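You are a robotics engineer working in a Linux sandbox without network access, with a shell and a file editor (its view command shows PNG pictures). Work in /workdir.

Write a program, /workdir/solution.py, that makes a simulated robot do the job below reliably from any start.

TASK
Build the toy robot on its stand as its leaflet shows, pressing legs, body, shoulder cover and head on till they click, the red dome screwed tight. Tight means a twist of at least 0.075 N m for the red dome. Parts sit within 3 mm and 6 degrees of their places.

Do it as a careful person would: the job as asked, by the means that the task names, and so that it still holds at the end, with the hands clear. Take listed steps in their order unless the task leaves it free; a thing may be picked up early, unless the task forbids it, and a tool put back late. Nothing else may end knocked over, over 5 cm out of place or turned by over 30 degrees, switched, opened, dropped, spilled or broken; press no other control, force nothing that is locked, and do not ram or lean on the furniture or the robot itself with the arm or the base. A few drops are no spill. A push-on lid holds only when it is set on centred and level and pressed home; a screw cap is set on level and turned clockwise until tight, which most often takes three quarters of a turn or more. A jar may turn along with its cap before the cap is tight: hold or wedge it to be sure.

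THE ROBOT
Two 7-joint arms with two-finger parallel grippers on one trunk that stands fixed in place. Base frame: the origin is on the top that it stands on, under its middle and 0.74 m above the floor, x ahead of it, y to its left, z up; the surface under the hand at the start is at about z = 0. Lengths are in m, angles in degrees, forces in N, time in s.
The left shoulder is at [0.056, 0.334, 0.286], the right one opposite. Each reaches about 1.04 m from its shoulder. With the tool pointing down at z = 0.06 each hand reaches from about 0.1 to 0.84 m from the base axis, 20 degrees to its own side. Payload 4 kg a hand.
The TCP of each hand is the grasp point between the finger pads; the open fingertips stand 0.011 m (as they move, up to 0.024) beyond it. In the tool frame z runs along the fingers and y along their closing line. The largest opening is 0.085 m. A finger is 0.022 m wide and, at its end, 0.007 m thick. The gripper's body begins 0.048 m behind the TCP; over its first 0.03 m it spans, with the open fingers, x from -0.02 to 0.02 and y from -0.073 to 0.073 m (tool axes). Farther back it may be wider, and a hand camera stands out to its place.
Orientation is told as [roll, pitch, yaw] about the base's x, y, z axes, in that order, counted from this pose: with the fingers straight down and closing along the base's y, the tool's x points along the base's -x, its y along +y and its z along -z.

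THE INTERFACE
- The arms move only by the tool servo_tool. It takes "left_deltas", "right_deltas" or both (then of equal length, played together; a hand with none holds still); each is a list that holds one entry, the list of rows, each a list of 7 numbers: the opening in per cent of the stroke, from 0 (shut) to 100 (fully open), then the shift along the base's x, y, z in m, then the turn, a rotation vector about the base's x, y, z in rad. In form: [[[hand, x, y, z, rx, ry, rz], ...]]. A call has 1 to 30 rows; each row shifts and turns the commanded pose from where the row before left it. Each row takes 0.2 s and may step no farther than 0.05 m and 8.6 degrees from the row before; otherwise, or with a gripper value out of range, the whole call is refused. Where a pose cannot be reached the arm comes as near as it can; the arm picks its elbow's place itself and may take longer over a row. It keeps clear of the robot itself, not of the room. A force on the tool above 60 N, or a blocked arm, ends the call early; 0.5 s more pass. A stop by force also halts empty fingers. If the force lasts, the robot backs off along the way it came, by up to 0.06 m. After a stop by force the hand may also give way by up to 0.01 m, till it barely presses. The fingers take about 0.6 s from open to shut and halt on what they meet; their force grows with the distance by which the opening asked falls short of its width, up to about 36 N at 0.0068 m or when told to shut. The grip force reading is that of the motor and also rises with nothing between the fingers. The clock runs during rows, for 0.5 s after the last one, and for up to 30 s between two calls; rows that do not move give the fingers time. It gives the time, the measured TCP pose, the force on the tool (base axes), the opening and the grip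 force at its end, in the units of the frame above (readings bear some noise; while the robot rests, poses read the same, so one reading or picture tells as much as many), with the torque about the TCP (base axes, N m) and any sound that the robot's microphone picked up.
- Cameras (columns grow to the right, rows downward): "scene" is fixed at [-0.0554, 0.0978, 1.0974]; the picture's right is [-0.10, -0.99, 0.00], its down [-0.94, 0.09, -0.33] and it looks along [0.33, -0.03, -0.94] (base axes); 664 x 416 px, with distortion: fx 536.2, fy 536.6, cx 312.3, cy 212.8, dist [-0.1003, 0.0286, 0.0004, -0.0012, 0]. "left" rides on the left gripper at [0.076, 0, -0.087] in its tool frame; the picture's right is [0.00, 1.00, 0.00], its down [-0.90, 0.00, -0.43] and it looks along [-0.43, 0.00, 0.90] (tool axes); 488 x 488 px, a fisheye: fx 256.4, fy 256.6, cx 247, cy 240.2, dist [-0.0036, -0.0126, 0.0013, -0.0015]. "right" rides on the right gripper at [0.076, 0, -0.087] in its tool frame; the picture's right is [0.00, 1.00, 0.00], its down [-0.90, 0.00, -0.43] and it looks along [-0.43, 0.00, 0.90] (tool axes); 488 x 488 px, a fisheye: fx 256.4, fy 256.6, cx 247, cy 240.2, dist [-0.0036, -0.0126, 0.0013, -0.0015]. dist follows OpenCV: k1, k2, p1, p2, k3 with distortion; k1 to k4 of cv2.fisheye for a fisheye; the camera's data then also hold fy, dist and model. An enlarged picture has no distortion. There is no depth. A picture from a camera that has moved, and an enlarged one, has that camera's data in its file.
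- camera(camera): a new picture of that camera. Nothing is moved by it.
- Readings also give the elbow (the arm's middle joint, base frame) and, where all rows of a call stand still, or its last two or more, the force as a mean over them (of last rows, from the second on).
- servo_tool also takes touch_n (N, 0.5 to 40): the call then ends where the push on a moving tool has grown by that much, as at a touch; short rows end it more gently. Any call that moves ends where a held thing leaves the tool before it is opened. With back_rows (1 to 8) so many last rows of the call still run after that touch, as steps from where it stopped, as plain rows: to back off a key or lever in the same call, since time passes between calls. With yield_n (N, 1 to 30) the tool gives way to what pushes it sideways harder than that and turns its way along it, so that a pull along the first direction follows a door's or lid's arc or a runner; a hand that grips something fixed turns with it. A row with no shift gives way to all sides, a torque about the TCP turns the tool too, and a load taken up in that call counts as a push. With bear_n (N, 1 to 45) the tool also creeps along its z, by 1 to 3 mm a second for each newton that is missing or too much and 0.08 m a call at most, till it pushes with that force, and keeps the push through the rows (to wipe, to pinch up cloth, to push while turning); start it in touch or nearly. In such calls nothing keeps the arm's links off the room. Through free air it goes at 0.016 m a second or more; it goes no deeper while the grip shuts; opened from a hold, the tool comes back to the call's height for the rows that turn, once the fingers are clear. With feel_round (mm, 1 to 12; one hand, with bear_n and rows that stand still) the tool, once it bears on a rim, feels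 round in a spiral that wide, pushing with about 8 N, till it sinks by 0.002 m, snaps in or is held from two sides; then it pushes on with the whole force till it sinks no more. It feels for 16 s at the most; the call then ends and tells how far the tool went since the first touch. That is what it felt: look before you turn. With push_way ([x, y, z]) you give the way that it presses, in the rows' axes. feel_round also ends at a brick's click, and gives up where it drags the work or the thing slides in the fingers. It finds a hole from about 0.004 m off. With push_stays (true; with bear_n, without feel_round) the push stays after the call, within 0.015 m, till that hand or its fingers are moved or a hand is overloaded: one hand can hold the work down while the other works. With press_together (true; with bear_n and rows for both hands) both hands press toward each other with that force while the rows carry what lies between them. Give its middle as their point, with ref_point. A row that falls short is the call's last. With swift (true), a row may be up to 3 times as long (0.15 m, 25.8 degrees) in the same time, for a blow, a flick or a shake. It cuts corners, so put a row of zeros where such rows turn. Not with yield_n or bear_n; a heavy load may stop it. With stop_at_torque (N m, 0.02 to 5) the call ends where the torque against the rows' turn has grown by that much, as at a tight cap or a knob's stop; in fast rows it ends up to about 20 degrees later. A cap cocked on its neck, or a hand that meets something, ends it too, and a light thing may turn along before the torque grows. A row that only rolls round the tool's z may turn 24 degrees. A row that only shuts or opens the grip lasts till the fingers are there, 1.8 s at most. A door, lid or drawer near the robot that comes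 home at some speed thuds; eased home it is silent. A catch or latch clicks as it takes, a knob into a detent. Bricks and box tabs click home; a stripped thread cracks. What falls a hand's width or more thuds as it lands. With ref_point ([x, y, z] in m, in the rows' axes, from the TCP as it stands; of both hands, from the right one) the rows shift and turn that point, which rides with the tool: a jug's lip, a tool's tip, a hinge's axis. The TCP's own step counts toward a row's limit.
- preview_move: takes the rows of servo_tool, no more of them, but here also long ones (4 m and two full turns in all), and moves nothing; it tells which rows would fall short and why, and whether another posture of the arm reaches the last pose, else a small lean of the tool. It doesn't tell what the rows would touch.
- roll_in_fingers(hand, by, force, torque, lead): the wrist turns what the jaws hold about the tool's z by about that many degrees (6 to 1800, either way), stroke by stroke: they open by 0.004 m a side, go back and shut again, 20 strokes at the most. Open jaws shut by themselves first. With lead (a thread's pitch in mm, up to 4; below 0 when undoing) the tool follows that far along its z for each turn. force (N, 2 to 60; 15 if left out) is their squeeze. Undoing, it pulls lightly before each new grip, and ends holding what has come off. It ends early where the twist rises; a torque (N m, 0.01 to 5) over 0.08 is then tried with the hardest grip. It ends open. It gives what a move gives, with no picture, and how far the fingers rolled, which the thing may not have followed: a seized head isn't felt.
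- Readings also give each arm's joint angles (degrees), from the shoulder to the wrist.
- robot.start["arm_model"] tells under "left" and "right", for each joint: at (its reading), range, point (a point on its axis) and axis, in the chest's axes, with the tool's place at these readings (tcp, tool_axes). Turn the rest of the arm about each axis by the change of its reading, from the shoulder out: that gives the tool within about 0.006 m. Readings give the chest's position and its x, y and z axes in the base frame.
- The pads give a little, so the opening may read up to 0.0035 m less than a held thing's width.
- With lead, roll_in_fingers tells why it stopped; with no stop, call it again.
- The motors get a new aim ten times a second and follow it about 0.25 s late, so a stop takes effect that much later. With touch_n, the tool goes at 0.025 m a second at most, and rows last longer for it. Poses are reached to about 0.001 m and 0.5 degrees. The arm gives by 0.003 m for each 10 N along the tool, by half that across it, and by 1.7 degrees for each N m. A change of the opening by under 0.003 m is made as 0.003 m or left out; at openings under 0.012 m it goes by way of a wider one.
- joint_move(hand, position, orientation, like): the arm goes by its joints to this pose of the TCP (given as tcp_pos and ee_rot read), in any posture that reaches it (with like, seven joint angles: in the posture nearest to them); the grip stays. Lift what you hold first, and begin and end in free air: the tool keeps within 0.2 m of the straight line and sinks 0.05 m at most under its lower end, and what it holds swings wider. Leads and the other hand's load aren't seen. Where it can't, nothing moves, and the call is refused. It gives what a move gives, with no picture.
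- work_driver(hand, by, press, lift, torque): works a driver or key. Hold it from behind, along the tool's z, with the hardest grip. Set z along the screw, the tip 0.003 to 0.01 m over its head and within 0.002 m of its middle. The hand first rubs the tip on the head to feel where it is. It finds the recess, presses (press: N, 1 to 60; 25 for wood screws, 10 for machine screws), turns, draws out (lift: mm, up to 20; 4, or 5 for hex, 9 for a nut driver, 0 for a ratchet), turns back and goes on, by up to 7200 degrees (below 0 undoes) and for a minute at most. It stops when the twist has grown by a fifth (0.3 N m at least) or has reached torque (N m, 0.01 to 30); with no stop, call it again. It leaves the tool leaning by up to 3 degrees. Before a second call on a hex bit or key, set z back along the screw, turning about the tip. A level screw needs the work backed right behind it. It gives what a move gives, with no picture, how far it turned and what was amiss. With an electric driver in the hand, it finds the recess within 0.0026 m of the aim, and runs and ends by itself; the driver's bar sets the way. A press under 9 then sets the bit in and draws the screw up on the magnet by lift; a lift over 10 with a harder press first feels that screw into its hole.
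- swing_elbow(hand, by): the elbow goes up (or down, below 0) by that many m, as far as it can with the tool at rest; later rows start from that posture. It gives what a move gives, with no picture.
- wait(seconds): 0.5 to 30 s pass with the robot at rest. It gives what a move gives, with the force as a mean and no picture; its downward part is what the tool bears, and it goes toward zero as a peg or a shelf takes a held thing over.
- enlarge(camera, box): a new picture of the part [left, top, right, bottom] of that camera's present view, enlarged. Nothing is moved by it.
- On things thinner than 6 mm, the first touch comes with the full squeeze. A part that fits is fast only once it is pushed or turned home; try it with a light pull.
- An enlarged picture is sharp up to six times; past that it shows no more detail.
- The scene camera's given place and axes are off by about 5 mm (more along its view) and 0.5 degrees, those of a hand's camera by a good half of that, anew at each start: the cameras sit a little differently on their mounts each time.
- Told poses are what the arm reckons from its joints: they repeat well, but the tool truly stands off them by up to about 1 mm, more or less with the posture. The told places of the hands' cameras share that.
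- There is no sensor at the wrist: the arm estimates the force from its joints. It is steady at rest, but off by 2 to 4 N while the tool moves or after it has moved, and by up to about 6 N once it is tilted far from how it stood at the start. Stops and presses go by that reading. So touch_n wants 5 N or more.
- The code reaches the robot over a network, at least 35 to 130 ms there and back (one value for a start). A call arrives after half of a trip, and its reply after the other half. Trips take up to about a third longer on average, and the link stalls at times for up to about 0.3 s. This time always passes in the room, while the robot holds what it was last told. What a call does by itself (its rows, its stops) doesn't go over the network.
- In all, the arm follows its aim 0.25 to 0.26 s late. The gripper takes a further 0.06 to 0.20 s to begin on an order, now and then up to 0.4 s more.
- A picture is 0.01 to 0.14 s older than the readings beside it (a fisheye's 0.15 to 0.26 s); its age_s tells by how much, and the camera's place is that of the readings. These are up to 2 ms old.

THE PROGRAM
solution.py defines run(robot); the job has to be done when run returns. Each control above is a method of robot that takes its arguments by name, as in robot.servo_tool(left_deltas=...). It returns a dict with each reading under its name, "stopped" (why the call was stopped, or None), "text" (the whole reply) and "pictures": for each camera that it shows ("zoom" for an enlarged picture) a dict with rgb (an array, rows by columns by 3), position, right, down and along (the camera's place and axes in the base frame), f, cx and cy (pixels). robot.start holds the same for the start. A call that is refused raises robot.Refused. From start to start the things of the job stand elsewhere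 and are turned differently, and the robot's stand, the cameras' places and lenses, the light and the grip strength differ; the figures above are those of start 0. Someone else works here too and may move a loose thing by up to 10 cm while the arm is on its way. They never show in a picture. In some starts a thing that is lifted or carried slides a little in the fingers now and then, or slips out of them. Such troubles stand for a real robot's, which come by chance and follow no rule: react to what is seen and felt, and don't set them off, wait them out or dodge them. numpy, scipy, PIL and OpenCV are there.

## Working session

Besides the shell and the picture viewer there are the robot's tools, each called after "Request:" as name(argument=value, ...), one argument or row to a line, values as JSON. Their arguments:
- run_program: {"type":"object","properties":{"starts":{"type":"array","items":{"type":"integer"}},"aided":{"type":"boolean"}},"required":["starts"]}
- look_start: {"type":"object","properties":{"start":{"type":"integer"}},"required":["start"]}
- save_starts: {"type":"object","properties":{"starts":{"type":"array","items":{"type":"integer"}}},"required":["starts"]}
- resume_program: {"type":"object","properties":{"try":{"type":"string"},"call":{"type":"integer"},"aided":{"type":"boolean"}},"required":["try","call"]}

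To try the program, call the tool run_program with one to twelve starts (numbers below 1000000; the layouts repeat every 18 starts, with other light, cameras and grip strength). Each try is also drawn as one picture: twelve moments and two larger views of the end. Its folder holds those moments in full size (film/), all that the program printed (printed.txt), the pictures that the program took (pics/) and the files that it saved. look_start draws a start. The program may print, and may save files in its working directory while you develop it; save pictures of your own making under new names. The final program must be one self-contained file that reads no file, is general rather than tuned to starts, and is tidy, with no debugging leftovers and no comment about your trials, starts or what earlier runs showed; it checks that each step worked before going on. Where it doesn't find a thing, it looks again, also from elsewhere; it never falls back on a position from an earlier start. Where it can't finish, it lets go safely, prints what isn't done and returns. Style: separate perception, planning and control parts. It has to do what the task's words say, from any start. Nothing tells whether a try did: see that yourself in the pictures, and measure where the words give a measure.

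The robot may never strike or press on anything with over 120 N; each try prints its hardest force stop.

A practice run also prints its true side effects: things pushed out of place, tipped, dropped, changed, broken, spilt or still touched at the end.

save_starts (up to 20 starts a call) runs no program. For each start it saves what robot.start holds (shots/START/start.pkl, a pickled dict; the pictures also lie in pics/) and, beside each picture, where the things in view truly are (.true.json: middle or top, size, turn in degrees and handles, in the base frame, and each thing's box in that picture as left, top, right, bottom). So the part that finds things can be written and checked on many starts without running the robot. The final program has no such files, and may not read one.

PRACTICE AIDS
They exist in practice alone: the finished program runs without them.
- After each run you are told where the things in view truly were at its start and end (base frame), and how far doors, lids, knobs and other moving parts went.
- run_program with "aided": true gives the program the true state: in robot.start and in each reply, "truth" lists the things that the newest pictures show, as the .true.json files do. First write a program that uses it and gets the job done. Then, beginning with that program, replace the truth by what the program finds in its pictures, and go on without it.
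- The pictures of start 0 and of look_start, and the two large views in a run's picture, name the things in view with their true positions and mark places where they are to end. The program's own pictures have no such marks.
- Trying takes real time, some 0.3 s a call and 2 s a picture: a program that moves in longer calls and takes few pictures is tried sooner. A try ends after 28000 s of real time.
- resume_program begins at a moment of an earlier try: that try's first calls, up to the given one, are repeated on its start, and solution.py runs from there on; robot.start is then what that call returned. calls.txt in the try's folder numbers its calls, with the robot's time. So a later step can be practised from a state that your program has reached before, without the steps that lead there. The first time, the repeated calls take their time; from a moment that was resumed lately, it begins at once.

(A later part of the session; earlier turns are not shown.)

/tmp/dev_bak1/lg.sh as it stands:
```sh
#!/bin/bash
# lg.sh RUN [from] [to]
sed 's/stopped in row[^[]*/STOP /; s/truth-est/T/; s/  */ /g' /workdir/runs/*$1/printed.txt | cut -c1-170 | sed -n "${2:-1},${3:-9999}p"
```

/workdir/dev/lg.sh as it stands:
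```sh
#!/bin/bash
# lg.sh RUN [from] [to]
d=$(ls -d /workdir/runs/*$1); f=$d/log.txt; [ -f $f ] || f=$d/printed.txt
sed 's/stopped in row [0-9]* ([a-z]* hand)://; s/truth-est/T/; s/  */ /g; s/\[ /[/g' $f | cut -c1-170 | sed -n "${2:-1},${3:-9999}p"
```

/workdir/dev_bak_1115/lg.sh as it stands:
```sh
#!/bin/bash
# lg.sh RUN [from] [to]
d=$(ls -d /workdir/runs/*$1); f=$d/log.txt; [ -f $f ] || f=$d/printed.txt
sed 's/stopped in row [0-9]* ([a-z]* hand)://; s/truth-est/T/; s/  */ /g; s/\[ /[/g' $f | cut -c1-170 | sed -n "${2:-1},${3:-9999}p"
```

Request:
run_program(
  starts=[255,256,257,258,259,260,261,262,263],
  aided=true,
)

```text
start 255: the program ran to its end; ended at 4763 s after 2804 calls; force stops 0; side effects: none; picture: runs/049_start255/film.png
truly, at the start (base frame, m): robot stand middle [0.231, 0.547, 0.009], turned -19.0 degrees; robot foot middle [0.246, 0.667, 0.021], turned 4.0 degrees; robot foot middle [0.195, 0.811, 0.018], turned -66.0 degrees; robot hip block middle [0.406, 0.668, 0.023], turned 75.0 degrees; green battery middle [0.464, 0.838, 0.025], turned -10.0 degrees; green battery middle [0.187, 0.742, 0.025], turned -101.0 degrees; robot chest panel middle [0.166, 0.887, 0.009], turned 28.0 degrees; robot arm middle [0.343, 0.258, 0.02], turned 99.0 degrees; robot arm middle [0.435, 0.434, 0.017], turned -126.0 degrees; robot collar middle [0.465, 0.178, 0.005], turned -98.0 degrees; robot antenna middle [0.41, 0.375, 0.037], turned -90.0 degrees; robot antenna middle [0.375, 0.305, 0.037], turned -90.0 degrees; robot leg middle [0.301, 0.797, 0.02], turned 23.0 degrees; robot leg middle [0.367, 0.753, 0.02], turned 53.0 degrees; robot body middle [0.459, 0.932, 0.033], turned 41.0 degrees; robot shoulder cover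 middle [0.246, 0.413, 0.03], turned -136.0 degrees
truly, at the end (base frame, m): robot stand middle [0.231, 0.547, 0.009], turned -19.0 degrees; robot foot middle [0.254, 0.538, 0.024], turned -19.0 degrees; robot foot middle [0.207, 0.554, 0.024], turned -18.0 degrees; robot hip block middle [0.233, 0.553, 0.09], turned 161.0 degrees; green battery middle [0.219, 0.566, 0.145], turned 10.0 degrees; green battery middle [0.252, 0.555, 0.145], turned -68.0 degrees; robot chest panel middle [0.222, 0.521, 0.129], turned -19.0 degrees; robot arm middle [0.284, 0.536, 0.117], turned -18.0 degrees; robot arm middle [0.182, 0.57, 0.117], turned 161.0 degrees; robot collar middle [0.232, 0.554, 0.181], turned 132.0 degrees; robot antenna middle [0.254, 0.547, 0.24], turned -37.0 degrees; robot antenna middle [0.383, 0.322, 0.014], turned 74.0 degrees; robot leg middle [0.209, 0.562, 0.056], turned 70.0 degrees; robot leg middle [0.257, 0.546, 0.056], turned 71.0 degrees; robot body middle [0.232, 0.55, 0.129], turned -19.0 degrees; robot shoulder cover middle [0.233, 0.553, 0.177], turned -19.0 degrees
Setback: the body slid in the fingers
Setback: the battery slipped out of the fingers
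Setback: the arm slipped out of the fingers
Setback: the arm slid in the fingers
Setback: the arm slipped out of the fingers
Setback: the arm does not go in
Setback: the arm slipped out of the fingers
Setback: the arm slid in the fingers
Setback: the head slid in the fingers
Setback: the head slid in the fingers
Setback: the antenna slipped out of the fingers
Setback: the antenna slipped out of the fingers
Given up: the antenna could not be fitted
Not done: antenna
END cpu 499 foot(-0,-1,0 t0 y0) foot(0,-1,0 t0 y1) leg(-1,-1,0 t0 y-1) leg(-0,-0,0 t0 y0) hip(-0,-2,-0 t0 y0) body(-0,-2,0 t0 y0) battery(-0,-1,-0 t0) battery(-0,-1,-0 t0) panel(-0,-1,0 t2 y0) cover(-0,-2,-0 t0 y0) arm(-2,-1,0 t2 y1) arm(1,-2,0 t3 y0) collar(-1,-1,-0 t0) antenna(0,-1,-0 t1) antenna(195,-171,-226 t87)

start 256: the program ran to its end; ended at 2717 s after 1690 calls; force stops 0; side effects: none; picture: runs/049_start256/film.png
truly, at the start (base frame, m): robot stand middle [0.253, 0.053, 0.009], turned -107.0 degrees; robot foot middle [0.265, 0.192, 0.021], turned -135.0 degrees; robot foot middle [0.19, 0.258, 0.017], turned 44.0 degrees; robot hip block middle [0.417, 0.152, 0.021], turned -143.0 degrees; green battery middle [0.457, 0.307, 0.025], turned -47.0 degrees; green battery middle [0.31, 0.262, 0.034], turned -1.0 degrees; robot chest panel middle [0.168, 0.458, 0.009], turned 112.0 degrees; robot arm middle [0.204, -0.191, 0.017], turned -46.0 degrees; robot arm middle [0.44, -0.3, 0.017], turned -75.0 degrees; robot collar middle [0.435, -0.207, 0.014], turned 146.0 degrees; robot antenna middle [0.41, -0.125, 0.037], turned -90.0 degrees; robot antenna middle [0.375, -0.195, 0.037], turned -90.0 degrees; robot leg middle [0.407, 0.221, 0.02], turned 117.0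 degrees; robot leg middle [0.288, 0.316, 0.02], turned -169.0 degrees; robot body middle [0.371, 0.318, 0.037], turned -9.0 degrees; robot shoulder cover middle [0.153, -0.109, 0.021], turned -66.0 degrees
truly, at the end (base frame, m): robot stand middle [0.253, 0.053, 0.009], turned -107.0 degrees; robot foot middle [0.246, 0.03, 0.024], turned -107.0 degrees; robot foot middle [0.261, 0.077, 0.024], turned -107.0 degrees; robot hip block middle [0.261, 0.051, 0.09], turned 74.0 degrees; green battery middle [0.273, 0.066, 0.145], turned -94.0 degrees; green battery middle [0.263, 0.033, 0.145], turned 18.0 degrees; robot chest panel middle [0.228, 0.06, 0.129], turned -106.0 degrees; robot arm middle [0.246, -0.002, 0.117], turned -103.0 degrees; robot arm middle [0.276, 0.103, 0.117], turned 74.0 degrees; robot collar middle [0.261, 0.052, 0.181], turned 89.0 degrees; robot antenna middle [0.267, 0.071, 0.24], turned -165.0 degrees; robot antenna middle [0.255, 0.03, 0.24], turned -170.0 degrees; robot leg middle [0.268, 0.075, 0.056], turned -17.0 degrees; robot leg middle [0.254, 0.027, 0.056], turned -107.0 degrees; robot body middle [0.258, 0.052, 0.129], turned -106.0 degrees; robot shoulder cover middle [0.261, 0.051, 0.177], turned -106.0 degrees
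Setback: the arm slid in the fingers
Setback: the arm slipped out of the fingers
END cpu 234 foot(-1,0,0 t0 y0) foot(-0,1,0 t0 y0) leg(-0,-0,0 t0 y0) leg(-0,1,0 t0 y0) hip(-0,0,-0 t0 y1) body(-1,0,0 t0 y1) battery(-1,0,-0 t0) battery(-1,0,-0 t0) panel(1,1,0 t2 y1) cover(-0,0,-0 t0 y1) arm(-1,1,0 t1 y4) arm(1,-1,0 t3 y1) collar(-1,-0,-0 t0) antenna(0,0,-0 t0) antenna(-0,1,-0 t0)

start 257: the program ran to its end; ended at 2807 s after 1760 calls; force stops 0; side effects: none; picture: runs/049_start257/film.png
truly, at the start (base frame, m): robot stand middle [0.221, 0.546, 0.009], turned 50.0 degrees; robot foot middle [0.142, 0.704, 0.012], turned -9.0 degrees; robot foot middle [0.216, 0.769, 0.021], turned 141.0 degrees; robot hip block middle [0.41, 0.657, 0.022], turned -120.0 degrees; green battery middle [0.275, 0.793, 0.034], turned 154.0 degrees; green battery middle [0.356, 0.694, 0.034], turned 100.0 degrees; robot chest panel middle [0.185, 0.847, 0.009], turned 6.0 degrees; robot arm middle [0.413, 0.197, 0.02], turned -59.0 degrees; robot arm middle [0.4, 0.482, 0.016], turned -20.0 degrees; robot collar middle [0.384, 0.444, 0.011], turned 166.0 degrees; robot antenna middle [0.41, 0.375, 0.037], turned -90.0 degrees; robot antenna middle [0.375, 0.305, 0.037], turned -90.0 degrees; robot leg middle [0.32, 0.667, 0.02], turned -107.0 degrees; robot leg middle [0.406, 0.948, 0.014], turned 48.0 degrees; robot body middle [0.445, 0.847, 0.033], turned 153.0 degrees; robot shoulder cover middle [0.296, 0.396, 0.03], turned -2.0 degrees
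truly, at the end (base frame, m): robot stand middle [0.221, 0.546, 0.009], turned 50.0 degrees; robot foot middle [0.204, 0.527, 0.024], turned 50.0 degrees; robot foot middle [0.237, 0.565, 0.024], turned 50.0 degrees; robot hip block middle [0.214, 0.552, 0.09], turned -130.0 degrees; green battery middle [0.22, 0.57, 0.145], turned -51.0 degrees; green battery middle [0.198, 0.543, 0.145], turned 117.0 degrees; robot chest panel middle [0.241, 0.53, 0.129], turned 50.0 degrees; robot arm middle [0.18, 0.51, 0.117], turned -130.0 degrees; robot arm middle [0.249, 0.594, 0.117], turned 51.0 degrees; robot collar middle [0.214, 0.552, 0.181], turned -115.0 degrees; robot antenna middle [0.228, 0.568, 0.24], turned -72.0 degrees; robot antenna middle [0.2, 0.535, 0.24], turned 93.0 degrees; robot leg middle [0.231, 0.57, 0.056], turned 50.0 degrees; robot leg middle [0.198, 0.533, 0.056], turned 140.0 degrees; robot body middle [0.217, 0.55, 0.129], turned 50.0 degrees; robot shoulder cover middle [0.214, 0.552, 0.177], turned 50.0 degrees
Setback: the body slid in the fingers
Setback: the panel slid in the fingers
END cpu 228 foot(-0,1,0 t0 y0) foot(-0,-0,0 t0 y0) leg(-0,-0,0 t0 y0) leg(0,1,0 t0 y0) hip(0,1,-0 t0 y0) body(0,1,0 t0 y0) battery(0,1,-0 t0) battery(0,1,-0 t0) panel(1,1,0 t2 y0) cover(0,1,-0 t0 y0) arm(1,0,0 t3 y0) arm(-0,1,0 t2 y1) collar(0,1,-0 t0) antenna(-0,1,-0 t0) antenna(-0,1,-0 t0)

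start 258: the program ran to its end; ended at 2622 s after 1683 calls; force stops 0; side effects: none; picture: runs/049_start258/film.png
truly, at the start (base frame, m): robot stand middle [0.213, 0.104, 0.009], turned 158.0 degrees; robot foot middle [0.151, 0.232, 0.021], turned 32.0 degrees; robot foot middle [0.187, 0.304, 0.021], turned -89.0 degrees; robot hip block middle [0.348, 0.31, 0.023], turned -17.0 degrees; green battery middle [0.254, 0.368, 0.034], turned -40.0 degrees; green battery middle [0.252, 0.236, 0.034], turned 145.0 degrees; robot chest panel middle [0.21, 0.457, 0.019], turned 82.0 degrees; robot arm middle [0.26, -0.262, 0.018], turned -127.0 degrees; robot arm middle [0.373, -0.145, 0.018], turned -48.0 degrees; robot collar middle [0.148, -0.125, 0.01], turned 166.0 degrees; robot antenna middle [0.36, -0.075, 0.037], turned -90.0 degrees; robot antenna middle [0.325, -0.145, 0.037], turned -90.0 degrees; robot leg middle [0.34, 0.238, 0.02], turned 139.0 degrees; robot leg middle [0.213, 0.349, 0.02], turned -51.0 degrees; robot body middle [0.356, 0.421, 0.037], turned -32.0 degrees; robot shoulder cover middle [0.178, -0.041, 0.03], turned -67.0 degrees
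truly, at the end (base frame, m): robot stand middle [0.279, 0.075, 0.009], turned 159.0 degrees; robot foot middle [0.255, 0.084, 0.024], turned 159.0 degrees; robot foot middle [0.302, 0.066, 0.024], turned 159.0 degrees; robot hip block middle [0.276, 0.067, 0.09], turned -20.0 degrees; green battery middle [0.29, 0.054, 0.145], turned 134.0 degrees; green battery middle [0.258, 0.067, 0.145], turned 65.0 degrees; robot chest panel middle [0.288, 0.1, 0.129], turned 160.0 degrees; robot arm middle [0.225, 0.085, 0.117], turned 161.0 degrees; robot arm middle [0.327, 0.049, 0.117], turned -19.0 degrees; robot collar middle [0.277, 0.068, 0.181], turned -147.0 degrees; robot antenna middle [0.256, 0.076, 0.24], turned -163.0 degrees; robot antenna middle [0.296, 0.06, 0.24], turned -32.0 degrees; robot leg middle [0.252, 0.076, 0.056], turned -20.0 degrees; robot leg middle [0.299, 0.059, 0.056], turned -20.0 degrees; robot body middle [0.277, 0.07, 0.129], turned 160.0 degrees; robot shoulder cover middle [0.276, 0.067, 0.177], turned 160.0 degrees
END cpu 227 foot(1,0,0 t0 y0) foot(0,0,0 t0 y0) leg(1,1,0 t0 y1) leg(1,-0,0 t0 y1) hip(-0,1,-0 t0 y1) body(0,0,0 t0 y1) battery(-0,1,-0 t0) battery(-1,-0,-0 t0) panel(1,-0,0 t2 y1) cover(-0,1,-0 t0 y1) arm(-1,2,0 t2 y2) arm(1,-1,0 t2 y2) collar(-1,-1,-0 t0) antenna(0,-1,-0 t0) antenna(0,-0,-0 t0)

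start 259: the program ran to its end; ended at 2737 s after 1717 calls; force stops 0; side effects: none; picture: runs/049_start259/film.png
truly, at the start (base frame, m): robot stand middle [0.235, 0.5, 0.009], turned -90.0 degrees; robot foot middle [0.2, 0.645, 0.021], turned -90.0 degrees; robot foot middle [0.2, 0.705, 0.021], turned -90.0 degrees; robot hip block middle [0.365, 0.651, 0.023], turned -6.0 degrees; green battery middle [0.203, 0.769, 0.034], turned -162.0 degrees; green battery middle [0.32, 0.781, 0.034], turned -23.0 degrees; robot chest panel middle [0.126, 0.774, 0.009], turned -40.0 degrees; robot arm middle [0.308, 0.308, 0.023], turned -6.0 degrees; robot arm middle [0.374, 0.251, 0.02], turned -167.0 degrees; robot collar middle [0.331, 0.391, 0.012], turned 13.0 degrees; robot antenna middle [0.36, 0.325, 0.037], turned -90.0 degrees; robot antenna middle [0.325, 0.255, 0.037], turned -90.0 degrees; robot leg middle [0.293, 0.6, 0.021], turned 71.0 degrees; robot leg middle [0.362, 0.727, 0.02], turned -36.0 degrees; robot body middle [0.359, 0.878, 0.035], turned -21.0 degrees; robot shoulder cover middle [0.184, 0.364, 0.03], turned 29.0 degrees
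truly, at the end (base frame, m): robot stand middle [0.235, 0.5, 0.009], turned -90.0 degrees; robot foot middle [0.235, 0.525, 0.024], turned -90.0 degrees; robot foot middle [0.234, 0.475, 0.024], turned -90.0 degrees; robot hip block middle [0.243, 0.499, 0.09], turned -90.0 degrees; green battery middle [0.25, 0.482, 0.145], turned -171.0 degrees; green battery middle [0.25, 0.517, 0.145], turned -22.0 degrees; robot chest panel middle [0.208, 0.498, 0.129], turned -90.0 degrees; robot arm middle [0.243, 0.445, 0.117], turned -90.0 degrees; robot arm middle [0.242, 0.553, 0.117], turned 90.0 degrees; robot collar middle [0.242, 0.499, 0.181], turned -167.0 degrees; robot antenna middle [0.243, 0.52, 0.24], turned 60.0 degrees; robot antenna middle [0.244, 0.477, 0.24], turned 151.0 degrees; robot leg middle [0.243, 0.525, 0.056], turned 90.0 degrees; robot leg middle [0.242, 0.475, 0.056], turned 90.0 degrees; robot body middle [0.24, 0.499, 0.129], turned -90.0 degrees; robot shoulder cover middle [0.243, 0.499, 0.177], turned -90.0 degrees
solution.py:2310: UserWarning: Gimbal lock detected. Setting third angle to zero since it is not possible to uniquely determine all angles.
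  return any(self.travel(hand, q) for q in postures[usable][np.argsort(costs[usable])][:3])
Setback: the leg has shifted far in the fingers
END cpu 229 foot(0,0,0 t0 y0) foot(-0,-1,0 t0 y0) leg(0,0,0 t0 y0) leg(-0,-1,0 t0 y0) hip(1,-0,-0 t0 y0) body(1,-0,0 t0 y0) battery(1,-0,-0 t0) battery(0,-0,-0 t0) panel(2,-1,0 t2 y0) cover(1,-0,-0 t0 y0) arm(-0,0,0 t3 y0) arm(2,-1,0 t3 y0) collar(1,-1,-0 t0) antenna(2,-0,-0 t1) antenna(1,1,-0 t1)

start 260: the program ran to its end; ended at 2660 s after 1609 calls; force stops 0; side effects: none; picture: runs/049_start260/film.png
truly, at the start (base frame, m): robot stand middle [0.286, 0.49, 0.009], turned 11.0 degrees; robot foot middle [0.065, 0.651, 0.012], turned -44.0 degrees; robot foot middle [0.163, 0.711, 0.021], turned -46.0 degrees; robot hip block middle [0.395, 0.648, 0.022], turned 45.0 degrees; green battery middle [0.402, 0.812, 0.025], turned -29.0 degrees; green battery middle [0.36, 0.72, 0.034], turned -161.0 degrees; robot chest panel middle [0.119, 0.841, 0.009], turned -84.0 degrees; robot arm middle [0.321, 0.185, 0.02], turned 148.0 degrees; robot arm middle [0.264, 0.222, 0.02], turned -82.0 degrees; robot collar middle [0.389, 0.258, 0.014], turned -137.0 degrees; robot antenna middle [0.36, 0.326, 0.037], turned -89.0 degrees; robot antenna middle [0.327, 0.255, 0.037], turned -89.0 degrees; robot leg middle [0.31, 0.603, 0.014], turned -90.0 degrees; robot leg middle [0.263, 0.735, 0.02], turned 40.0 degrees; robot body middle [0.331, 0.846, 0.037], turned 120.0 degrees; robot shoulder cover middle [0.139, 0.501, 0.021], turned -110.0 degrees
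truly, at the end (base frame, m): robot stand middle [0.287, 0.49, 0.009], turned 11.0 degrees; robot foot middle [0.262, 0.485, 0.024], turned 11.0 degrees; robot foot middle [0.311, 0.495, 0.024], turned 11.0 degrees; robot hip block middle [0.285, 0.498, 0.09], turned -169.0 degrees; green battery middle [0.267, 0.501, 0.145], turned -53.0 degrees; green battery middle [0.301, 0.509, 0.145], turned 40.0 degrees; robot chest panel middle [0.292, 0.464, 0.129], turned 11.0 degrees; robot arm middle [0.232, 0.488, 0.117], turned -169.0 degrees; robot arm middle [0.339, 0.509, 0.117], turned 13.0 degrees; robot collar middle [0.285, 0.498, 0.181], turned 50.0 degrees; robot antenna middle [0.264, 0.494, 0.24], turned 26.0 degrees; robot antenna middle [0.306, 0.502, 0.24], turned -88.0 degrees; robot leg middle [0.26, 0.493, 0.056], turned 101.0 degrees; robot leg middle [0.31, 0.502, 0.056], turned 100.0 degrees; robot body middle [0.286, 0.495, 0.129], turned 11.0 degrees; robot shoulder cover middle [0.285, 0.498, 0.177], turned 11.0 degrees
END cpu 228 foot(-0,-0,-0 t0 y0) foot(-0,0,-0 t0 y0) leg(-1,0,-0 t0 y0) leg(-0,-1,-0 t0 y-1) hip(-0,0,-0 t0 y0) body(-0,0,-0 t0 y0) battery(-0,-0,-0 t0) battery(-0,1,-0 t0) panel(-0,0,-0 t2 y0) cover(-0,0,-0 t0 y0) arm(1,1,-0 t3 y0) arm(-1,1,-0 t1 y2) collar(-0,0,-0 t0) antenna(-0,0,-0 t1) antenna(-1,0,-0 t1)

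start 261: the program ran to its end; ended at 2956 s after 1853 calls; force stops 0; side effects: none; picture: runs/049_start261/film.png
truly, at the start (base frame, m): robot stand middle [0.271, 0.066, 0.009], turned -84.0 degrees; robot foot middle [0.187, 0.196, 0.017], turned -97.0 degrees; robot foot middle [0.25, 0.255, 0.021], turned -90.0 degrees; robot hip block middle [0.455, 0.192, 0.021], turned 146.0 degrees; green battery middle [0.194, 0.246, 0.025], turned 18.0 degrees; green battery middle [0.385, 0.149, 0.025], turned 179.0 degrees; robot chest panel middle [0.222, 0.328, 0.018], turned -168.0 degrees; robot arm middle [0.364, -0.27, 0.02], turned 169.0 degrees; robot arm middle [0.298, -0.271, 0.02], turned 146.0 degrees; robot collar middle [0.201, -0.234, 0.011], turned -178.0 degrees; robot antenna middle [0.41, -0.125, 0.037], turned -90.0 degrees; robot antenna middle [0.375, -0.195, 0.037], turned -90.0 degrees; robot leg middle [0.433, 0.343, 0.02], turned 26.0 degrees; robot leg middle [0.457, 0.279, 0.011], turned -113.0 degrees; robot body middle [0.367, 0.435, 0.034], turned -27.0 degrees; robot shoulder cover middle [0.236, -0.102, 0.03], turned -8.0 degrees
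truly, at the end (base frame, m): robot stand middle [0.271, 0.066, 0.009], turned -84.0 degrees; robot foot middle [0.273, 0.041, 0.024], turned -84.0 degrees; robot foot middle [0.269, 0.091, 0.024], turned -84.0 degrees; robot hip block middle [0.279, 0.067, 0.09], turned 96.0 degrees; green battery middle [0.288, 0.05, 0.145], turned -107.0 degrees; green battery middle [0.284, 0.085, 0.145], turned 68.0 degrees; robot chest panel middle [0.245, 0.063, 0.129], turned -84.0 degrees; robot arm middle [0.273, 0.121, 0.117], turned 97.0 degrees; robot arm middle [0.285, 0.013, 0.117], turned -83.0 degrees; robot collar middle [0.279, 0.067, 0.181], turned 155.0 degrees; robot antenna middle [0.281, 0.046, 0.24], turned -81.0 degrees; robot antenna middle [0.277, 0.089, 0.24], turned 97.0 degrees; robot leg middle [0.281, 0.042, 0.056], turned -84.0 degrees; robot leg middle [0.277, 0.092, 0.056], turned 6.0 degrees; robot body middle [0.276, 0.067, 0.129], turned -84.0 degrees; robot shoulder cover middle [0.279, 0.067, 0.177], turned -84.0 degrees
Setback: the panel is no longer where it was
Setback: the panel slipped out of the fingers
Setback: the arm slid in the fingers
Setback: the arm does not go in
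END cpu 256 foot(0,-1,0 t0 y0) foot(-0,1,0 t0 y0) leg(-0,-1,0 t0 y0) leg(-0,1,0 t0 y0) hip(-0,0,-0 t0 y0) body(-0,0,0 t0 y0) battery(0,0,-0 t0) battery(-0,-0,-0 t0) panel(0,0,0 t2 y0) cover(-0,0,-0 t0 y0) arm(1,-0,0 t3 y1) arm(-1,0,0 t2 y1) collar(-0,0,-0 t0) antenna(-1,-0,-0 t0) antenna(-1,0,-0 t0)

start 262: the program ran to its end; ended at 2673 s after 1743 calls; force stops 0; side effects: none; picture: runs/049_start262/film.png
truly, at the start (base frame, m): robot stand middle [0.292, 0.04, 0.009], turned -96.0 degrees; robot foot middle [0.201, 0.149, 0.017], turned 79.0 degrees; robot foot middle [0.214, 0.259, 0.021], turned 118.0 degrees; robot hip block middle [0.363, 0.237, 0.023], turned -101.0 degrees; green battery middle [0.319, 0.316, 0.034], turned 67.0 degrees; green battery middle [0.47, 0.389, 0.007], turned 86.0 degrees; robot chest panel middle [0.172, 0.364, 0.009], turned 128.0 degrees; robot arm middle [0.295, -0.194, 0.02], turned 43.0 degrees; robot arm middle [0.382, -0.321, 0.018], turned 25.0 degrees; robot collar middle [0.449, -0.216, 0.012], turned -20.0 degrees; robot antenna middle [0.414, -0.127, 0.037], turned -90.0 degrees; robot antenna middle [0.379, -0.197, 0.037], turned -90.0 degrees; robot leg middle [0.31, 0.215, 0.02], turned -5.0 degrees; robot leg middle [0.448, 0.232, 0.011], turned 18.0 degrees; robot body middle [0.393, 0.345, 0.044], turned -93.0 degrees; robot shoulder cover middle [0.165, -0.085, 0.021], turned 129.0 degrees
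truly, at the end (base frame, m): robot stand middle [0.292, 0.04, 0.009], turned -96.0 degrees; robot foot middle [0.289, 0.015, 0.024], turned -96.0 degrees; robot foot middle [0.295, 0.065, 0.024], turned -96.0 degrees; robot hip block middle [0.3, 0.04, 0.09], turned 85.0 degrees; green battery middle [0.309, 0.057, 0.145], turned 142.0 degrees; green battery middle [0.306, 0.021, 0.145], turned -132.0 degrees; robot chest panel middle [0.266, 0.043, 0.129], turned -95.0 degrees; robot arm middle [0.295, -0.014, 0.117], turned -95.0 degrees; robot arm middle [0.305, 0.094, 0.117], turned 86.0 degrees; robot collar middle [0.3, 0.039, 0.181], turned -20.0 degrees; robot antenna middle [0.298, 0.018, 0.24], turned 53.0 degrees; robot antenna middle [0.302, 0.061, 0.24], turned 7.0 degrees; robot leg middle [0.297, 0.014, 0.056], turned -6.0 degrees; robot leg middle [0.303, 0.064, 0.056], turned -6.0 degrees; robot body middle [0.297, 0.04, 0.129], turned -95.0 degrees; robot shoulder cover middle [0.3, 0.04, 0.177], turned -96.0 degrees
END cpu 226 foot(0,-0,0 t0 y0) foot(-0,0,0 t0 y0) leg(0,-0,0 t0 y0) leg(-0,0,0 t0 y0) hip(-1,-0,-0 t0 y1) body(-1,-0,0 t0 y1) battery(-1,0,-0 t0) battery(-0,1,-0 t0) panel(-0,0,0 t2 y1) cover(-1,-0,-0 t0 y0) arm(-2,1,0 t3 y1) arm(0,-1,0 t2 y2) collar(0,0,-0 t0) antenna(-0,0,-0 t1) antenna(-0,-0,-0 t1)

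start 263: the program ran to its end; ended at 2982 s after 2011 calls; force stops 0; side effects: none; picture: runs/049_start263/film.png
truly, at the start (base frame, m): robot stand middle [0.329, 0.544, 0.009], turned 12.0 degrees; robot foot middle [0.259, 0.655, 0.019], turned -126.0 degrees; robot foot middle [0.189, 0.759, 0.017], turned 73.0 degrees; robot hip block middle [0.458, 0.677, 0.02], turned 176.0 degrees; green battery middle [0.302, 0.758, 0.034], turned -93.0 degrees; green battery middle [0.477, 0.797, 0.007], turned -90.0 degrees; robot chest panel middle [0.161, 0.88, 0.009], turned 116.0 degrees; robot arm middle [0.342, 0.176, 0.017], turned -9.0 degrees; robot arm middle [0.387, 0.462, 0.011], turned -88.0 degrees; robot collar middle [0.214, 0.307, 0.014], turned 67.0 degrees; robot antenna middle [0.41, 0.375, 0.037], turned -90.0 degrees; robot antenna middle [0.375, 0.305, 0.037], turned -90.0 degrees; robot leg middle [0.345, 0.644, 0.011], turned -84.0 degrees; robot leg middle [0.267, 0.816, 0.02], turned 20.0 degrees; robot body middle [0.429, 0.934, 0.033], turned 40.0 degrees; robot shoulder cover middle [0.25, 0.385, 0.03], turned -90.0 degrees
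truly, at the end (base frame, m): robot stand middle [0.329, 0.544, 0.009], turned 12.0 degrees; robot foot middle [0.354, 0.548, 0.024], turned 12.0 degrees; robot foot middle [0.304, 0.539, 0.024], turned 11.0 degrees; robot hip block middle [0.328, 0.551, 0.09], turned 11.0 degrees; green battery middle [0.31, 0.554, 0.145], turned -132.0 degrees; green battery middle [0.345, 0.561, 0.145], turned 98.0 degrees; robot chest panel middle [0.335, 0.517, 0.129], turned 11.0 degrees; robot arm middle [0.275, 0.541, 0.117], turned -169.0 degrees; robot arm middle [0.381, 0.561, 0.117], turned 11.0 degrees; robot collar middle [0.327, 0.551, 0.181], turned -61.0 degrees; robot antenna middle [0.306, 0.547, 0.24], turned 4.0 degrees; robot antenna middle [0.348, 0.555, 0.24], turned -145.0 degrees; robot leg middle [0.303, 0.547, 0.056], turned -169.0 degrees; robot leg middle [0.352, 0.556, 0.056], turned 102.0 degrees; robot body middle [0.329, 0.548, 0.129], turned 11.0 degrees; robot shoulder cover middle [0.328, 0.551, 0.177], turned 11.0 degrees
Setback: the body slipped out of the fingers
Setback: the arm slid in the fingers
Setback: the head slid in the fingers
Setback: the head slid in the fingers
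END cpu 262 foot(0,-1,0 t0 y0) foot(-0,0,0 t0 y-1) leg(0,0,0 t0 y-1) leg(-0,-1,0 t0 y0) hip(0,-1,0 t0 y-1) body(1,-1,0 t0 y-1) battery(1,-1,0 t0) battery(2,-2,0 t0) panel(0,-1,0 t2 y-1) cover(0,-1,0 t0 y-1) arm(2,0,0 t3 y-1) arm(-1,-2,0 t3 y-1) collar(-1,-1,0 t0) antenna(-0,-0,0 t1) antenna(-1,-1,0 t1)
```

```bash
cd /workdir/dev; ls; wc -l *.py | tail -40; cat sm.sh; ./sm.sh 049_start255 | tail -40
```

```text
a_geometry.py
b_models.py
b_shapes.py
both.sh
c_fit.py
c_search.py
c_track.py
d_kinematics.py
devfit.py
dv.py
e1.py
e_grasps.py
e_plan.py
ed.py
ends.py
f_hand.py
fake.py
final.py
g_crew.py
h_build.py
lg.sh
lib0.py
mk.sh
seg.sh
show.py
sm.sh
t_217.py
t_223.py
t_231.py
t_234.py
t_ant.py
t_cal.py
t_detect.py
t_diag.py
t_drop.py
t_drop2.py
t_fail.py
t_green.py
t_hold.py
t_hold2.py
t_hold3.py
t_hold4.py
t_hold5.py
t_mem.py
t_miss.py
t_pick.py
t_plan.py
t_ref.py
t_rest.py
t_stat.py
t_stat2.py
t_sur.py
t_take.py
t_view.py
tri.py
x_dev.py
x_hooks.py
x_ref.py
x_shift.py
x_survey.py
    22 final.py
   230 g_crew.py
   445 h_build.py
    45 lib0.py
    10 show.py
    20 t_217.py
    14 t_223.py
    13 t_231.py
    12 t_234.py
    16 t_ant.py
    14 t_cal.py
    28 t_detect.py
    19 t_diag.py
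    33 t_drop.py
    18 t_drop2.py
    19 t_fail.py
    16 t_green.py
    29 t_hold.py
    13 t_hold2.py
    31 t_hold3.py
    25 t_hold4.py
    24 t_hold5.py
    24 t_mem.py
    13 t_miss.py
    20 t_pick.py
    35 t_plan.py
    16 t_ref.py
    18 t_rest.py
    19 t_stat.py
    10 t_stat2.py
    12 t_sur.py
    13 t_take.py
    15 t_view.py
    25 tri.py
    58 x_dev.py
    87 x_hooks.py
    16 x_ref.py
    10 x_shift.py
    40 x_survey.py
  3948 total
#!/bin/bash
# sm.sh RUN : one line per handling
./lg.sh $1 | python3 -c "
import sys,re
out=''
for l in sys.stdin:
    m=re.match(r'\[(\d+) (\d+)s\] (.*)',l.strip())
    if not m: continue
    c,t,r=m.groups(); w=r.split(); sh=re.search(r'share (\S+)',r); sh=sh.group(1)[1:] if sh else ''
    if w[0]=='=====': out+=f'\n{c} {w[1]}:'
    elif w[0] in('examine','search','take','seated'): out+=' '+dict(examine='ex',search='SEARCH',take='tk',seated='ok')[w[0]]+sh
    elif w[0]=='hold':
        v=[float(x) for x in re.findall(r'-?\d+\.\d*',r)[:6]]
        if max(map(abs,v[:3]))>1.5 or max(map(abs,v[3:]))>3 or float('0'+sh)<0.35: out+=f' H({v[0]:.0f},{v[1]:.0f},{v[2]:.0f},r{v[4]:.0f}){sh}'
    elif w[0]=='placing': out+=' >'+w[1]
    elif w[0]=='probe': out+='.'
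    elif w[0] in('shoved','host') and w[-1] in ('moved',): out+='|'
    elif w[0]=='shoved': out+=' SHOVE'
    elif w[0]=='press': out+='p'
    elif w[0] in('SOUND',): out+=' '+w[1]
    elif w[0] in('STOPPED','Setback:','REFUSED','POSTURE','Given'): out+=' !'+(r[:60] if w[0] in('STOPPED','Setback:') else w[0])
print(out)"
1044 arm: ex.69 tk.69 >table
1086 arm: ex.64 tk.61 >post.p
1139 arm: ex.64 tk.62 >body. ok.60
1199 arm: ex.64 tk.69 thud !STOPPED stopped (left hand): the held thing left the tool; t !Setback: the arm slipped out of the fingers
1228 arm: ex.43 ok.60
1244 arm: SEARCH.69 ex.62 tk.66 >table
1295 arm: ex.65 tk.63 >post H(-5,-0,3,r-7).86 >table !Setback: the arm slid in the fingers
1342 arm: ex.65 tk.65 !STOPPED stopped (left hand): the held thing left the tool; t !Setback: the arm slipped out of the fingers
1371 arm: ex.44 ok.60
1388 arm: SEARCH.55 ex.61 tk.67 >post.
1450 arm: ex.65 tk.68 >body............ >table !Setback: the arm does not go in
1693 arm: ex.37 ok.57
1710 arm: ex.68 tk.66 thud !STOPPED stopped (left hand): the held thing left the tool; t !Setback: the arm slipped out of the fingers
1741 arm: ex.36 ok.58
1758 arm: SEARCH.65 ex.62 tk.64 !REFUSED >body H(3,-0,1,r2).94 >table !Setback: the arm slid in the fingers
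1832 arm: ex.64 tk.63 >body.. ok.64
1902 collar: ex.65 tk.61 H(-0,0,-0,r-0).27 >cover. ok.63
1963 head: ex.64 tk.69 >cover H(2,0,5,r-2).90 >table !Setback: the head slid in the fingers
2016 head: ex.64 tk.69 >cover H(0,-1,4,r-2).85 >table !Setback: the head slid in the fingers
2061 head: ex.64 tk.71 >cover H(2,1,0,r0).84. snapp ok.73
2125 dome: ex.57 tk.66 >head.
2175 dome: ex.61 tk.66 !STOPPED the twist at the wrist rose to the torque asked for  !STOPPED the twist at the wrist rose to the torque asked for  ok.66 tk.71
2250 antenna: ex.62 tk.60 >head. ok.56
2308 antenna: ex.64 tk.60 !STOPPED stopped (left hand): the held thing left the tool; t !Setback: the antenna slipped out of the fingers
2337 antenna: ex.35 ok.54 ok.67 ok.59
2372 antenna: SEARCH.53 ex.66 tk.59 H(0,1,0,r0).34 !Setback: the antenna slipped out of the fingers
2410 antenna: ex.36 ok.54 ok.66 ok.61
2445 antenna: SEARCH.62 ex.68 SHOVE
2474 antenna: ex.41 ex.66 SHOVE
2499 antenna: ex.68 ex.64 SHOVE
2525 antenna: ex.39 ex.67 SHOVE
2550 antenna: ex.56 ex.65 SHOVE
2575 antenna: ex.55 ex.66 SHOVE
2600 antenna: ex.56 ex.67 SHOVE
2625 antenna: ex.15 SEARCH.61 ex.67 SHOVE
2662 antenna: ex.62 ex.64 SHOVE
2687 antenna: ex.39 ex.66 SHOVE
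2712 antenna: ex.31 ex.64 SHOVE
2737 antenna: ex.59 ex.65 SHOVE
2762 antenna: ex.11 SEARCH.63 ex.65 SHOVE !Given
```

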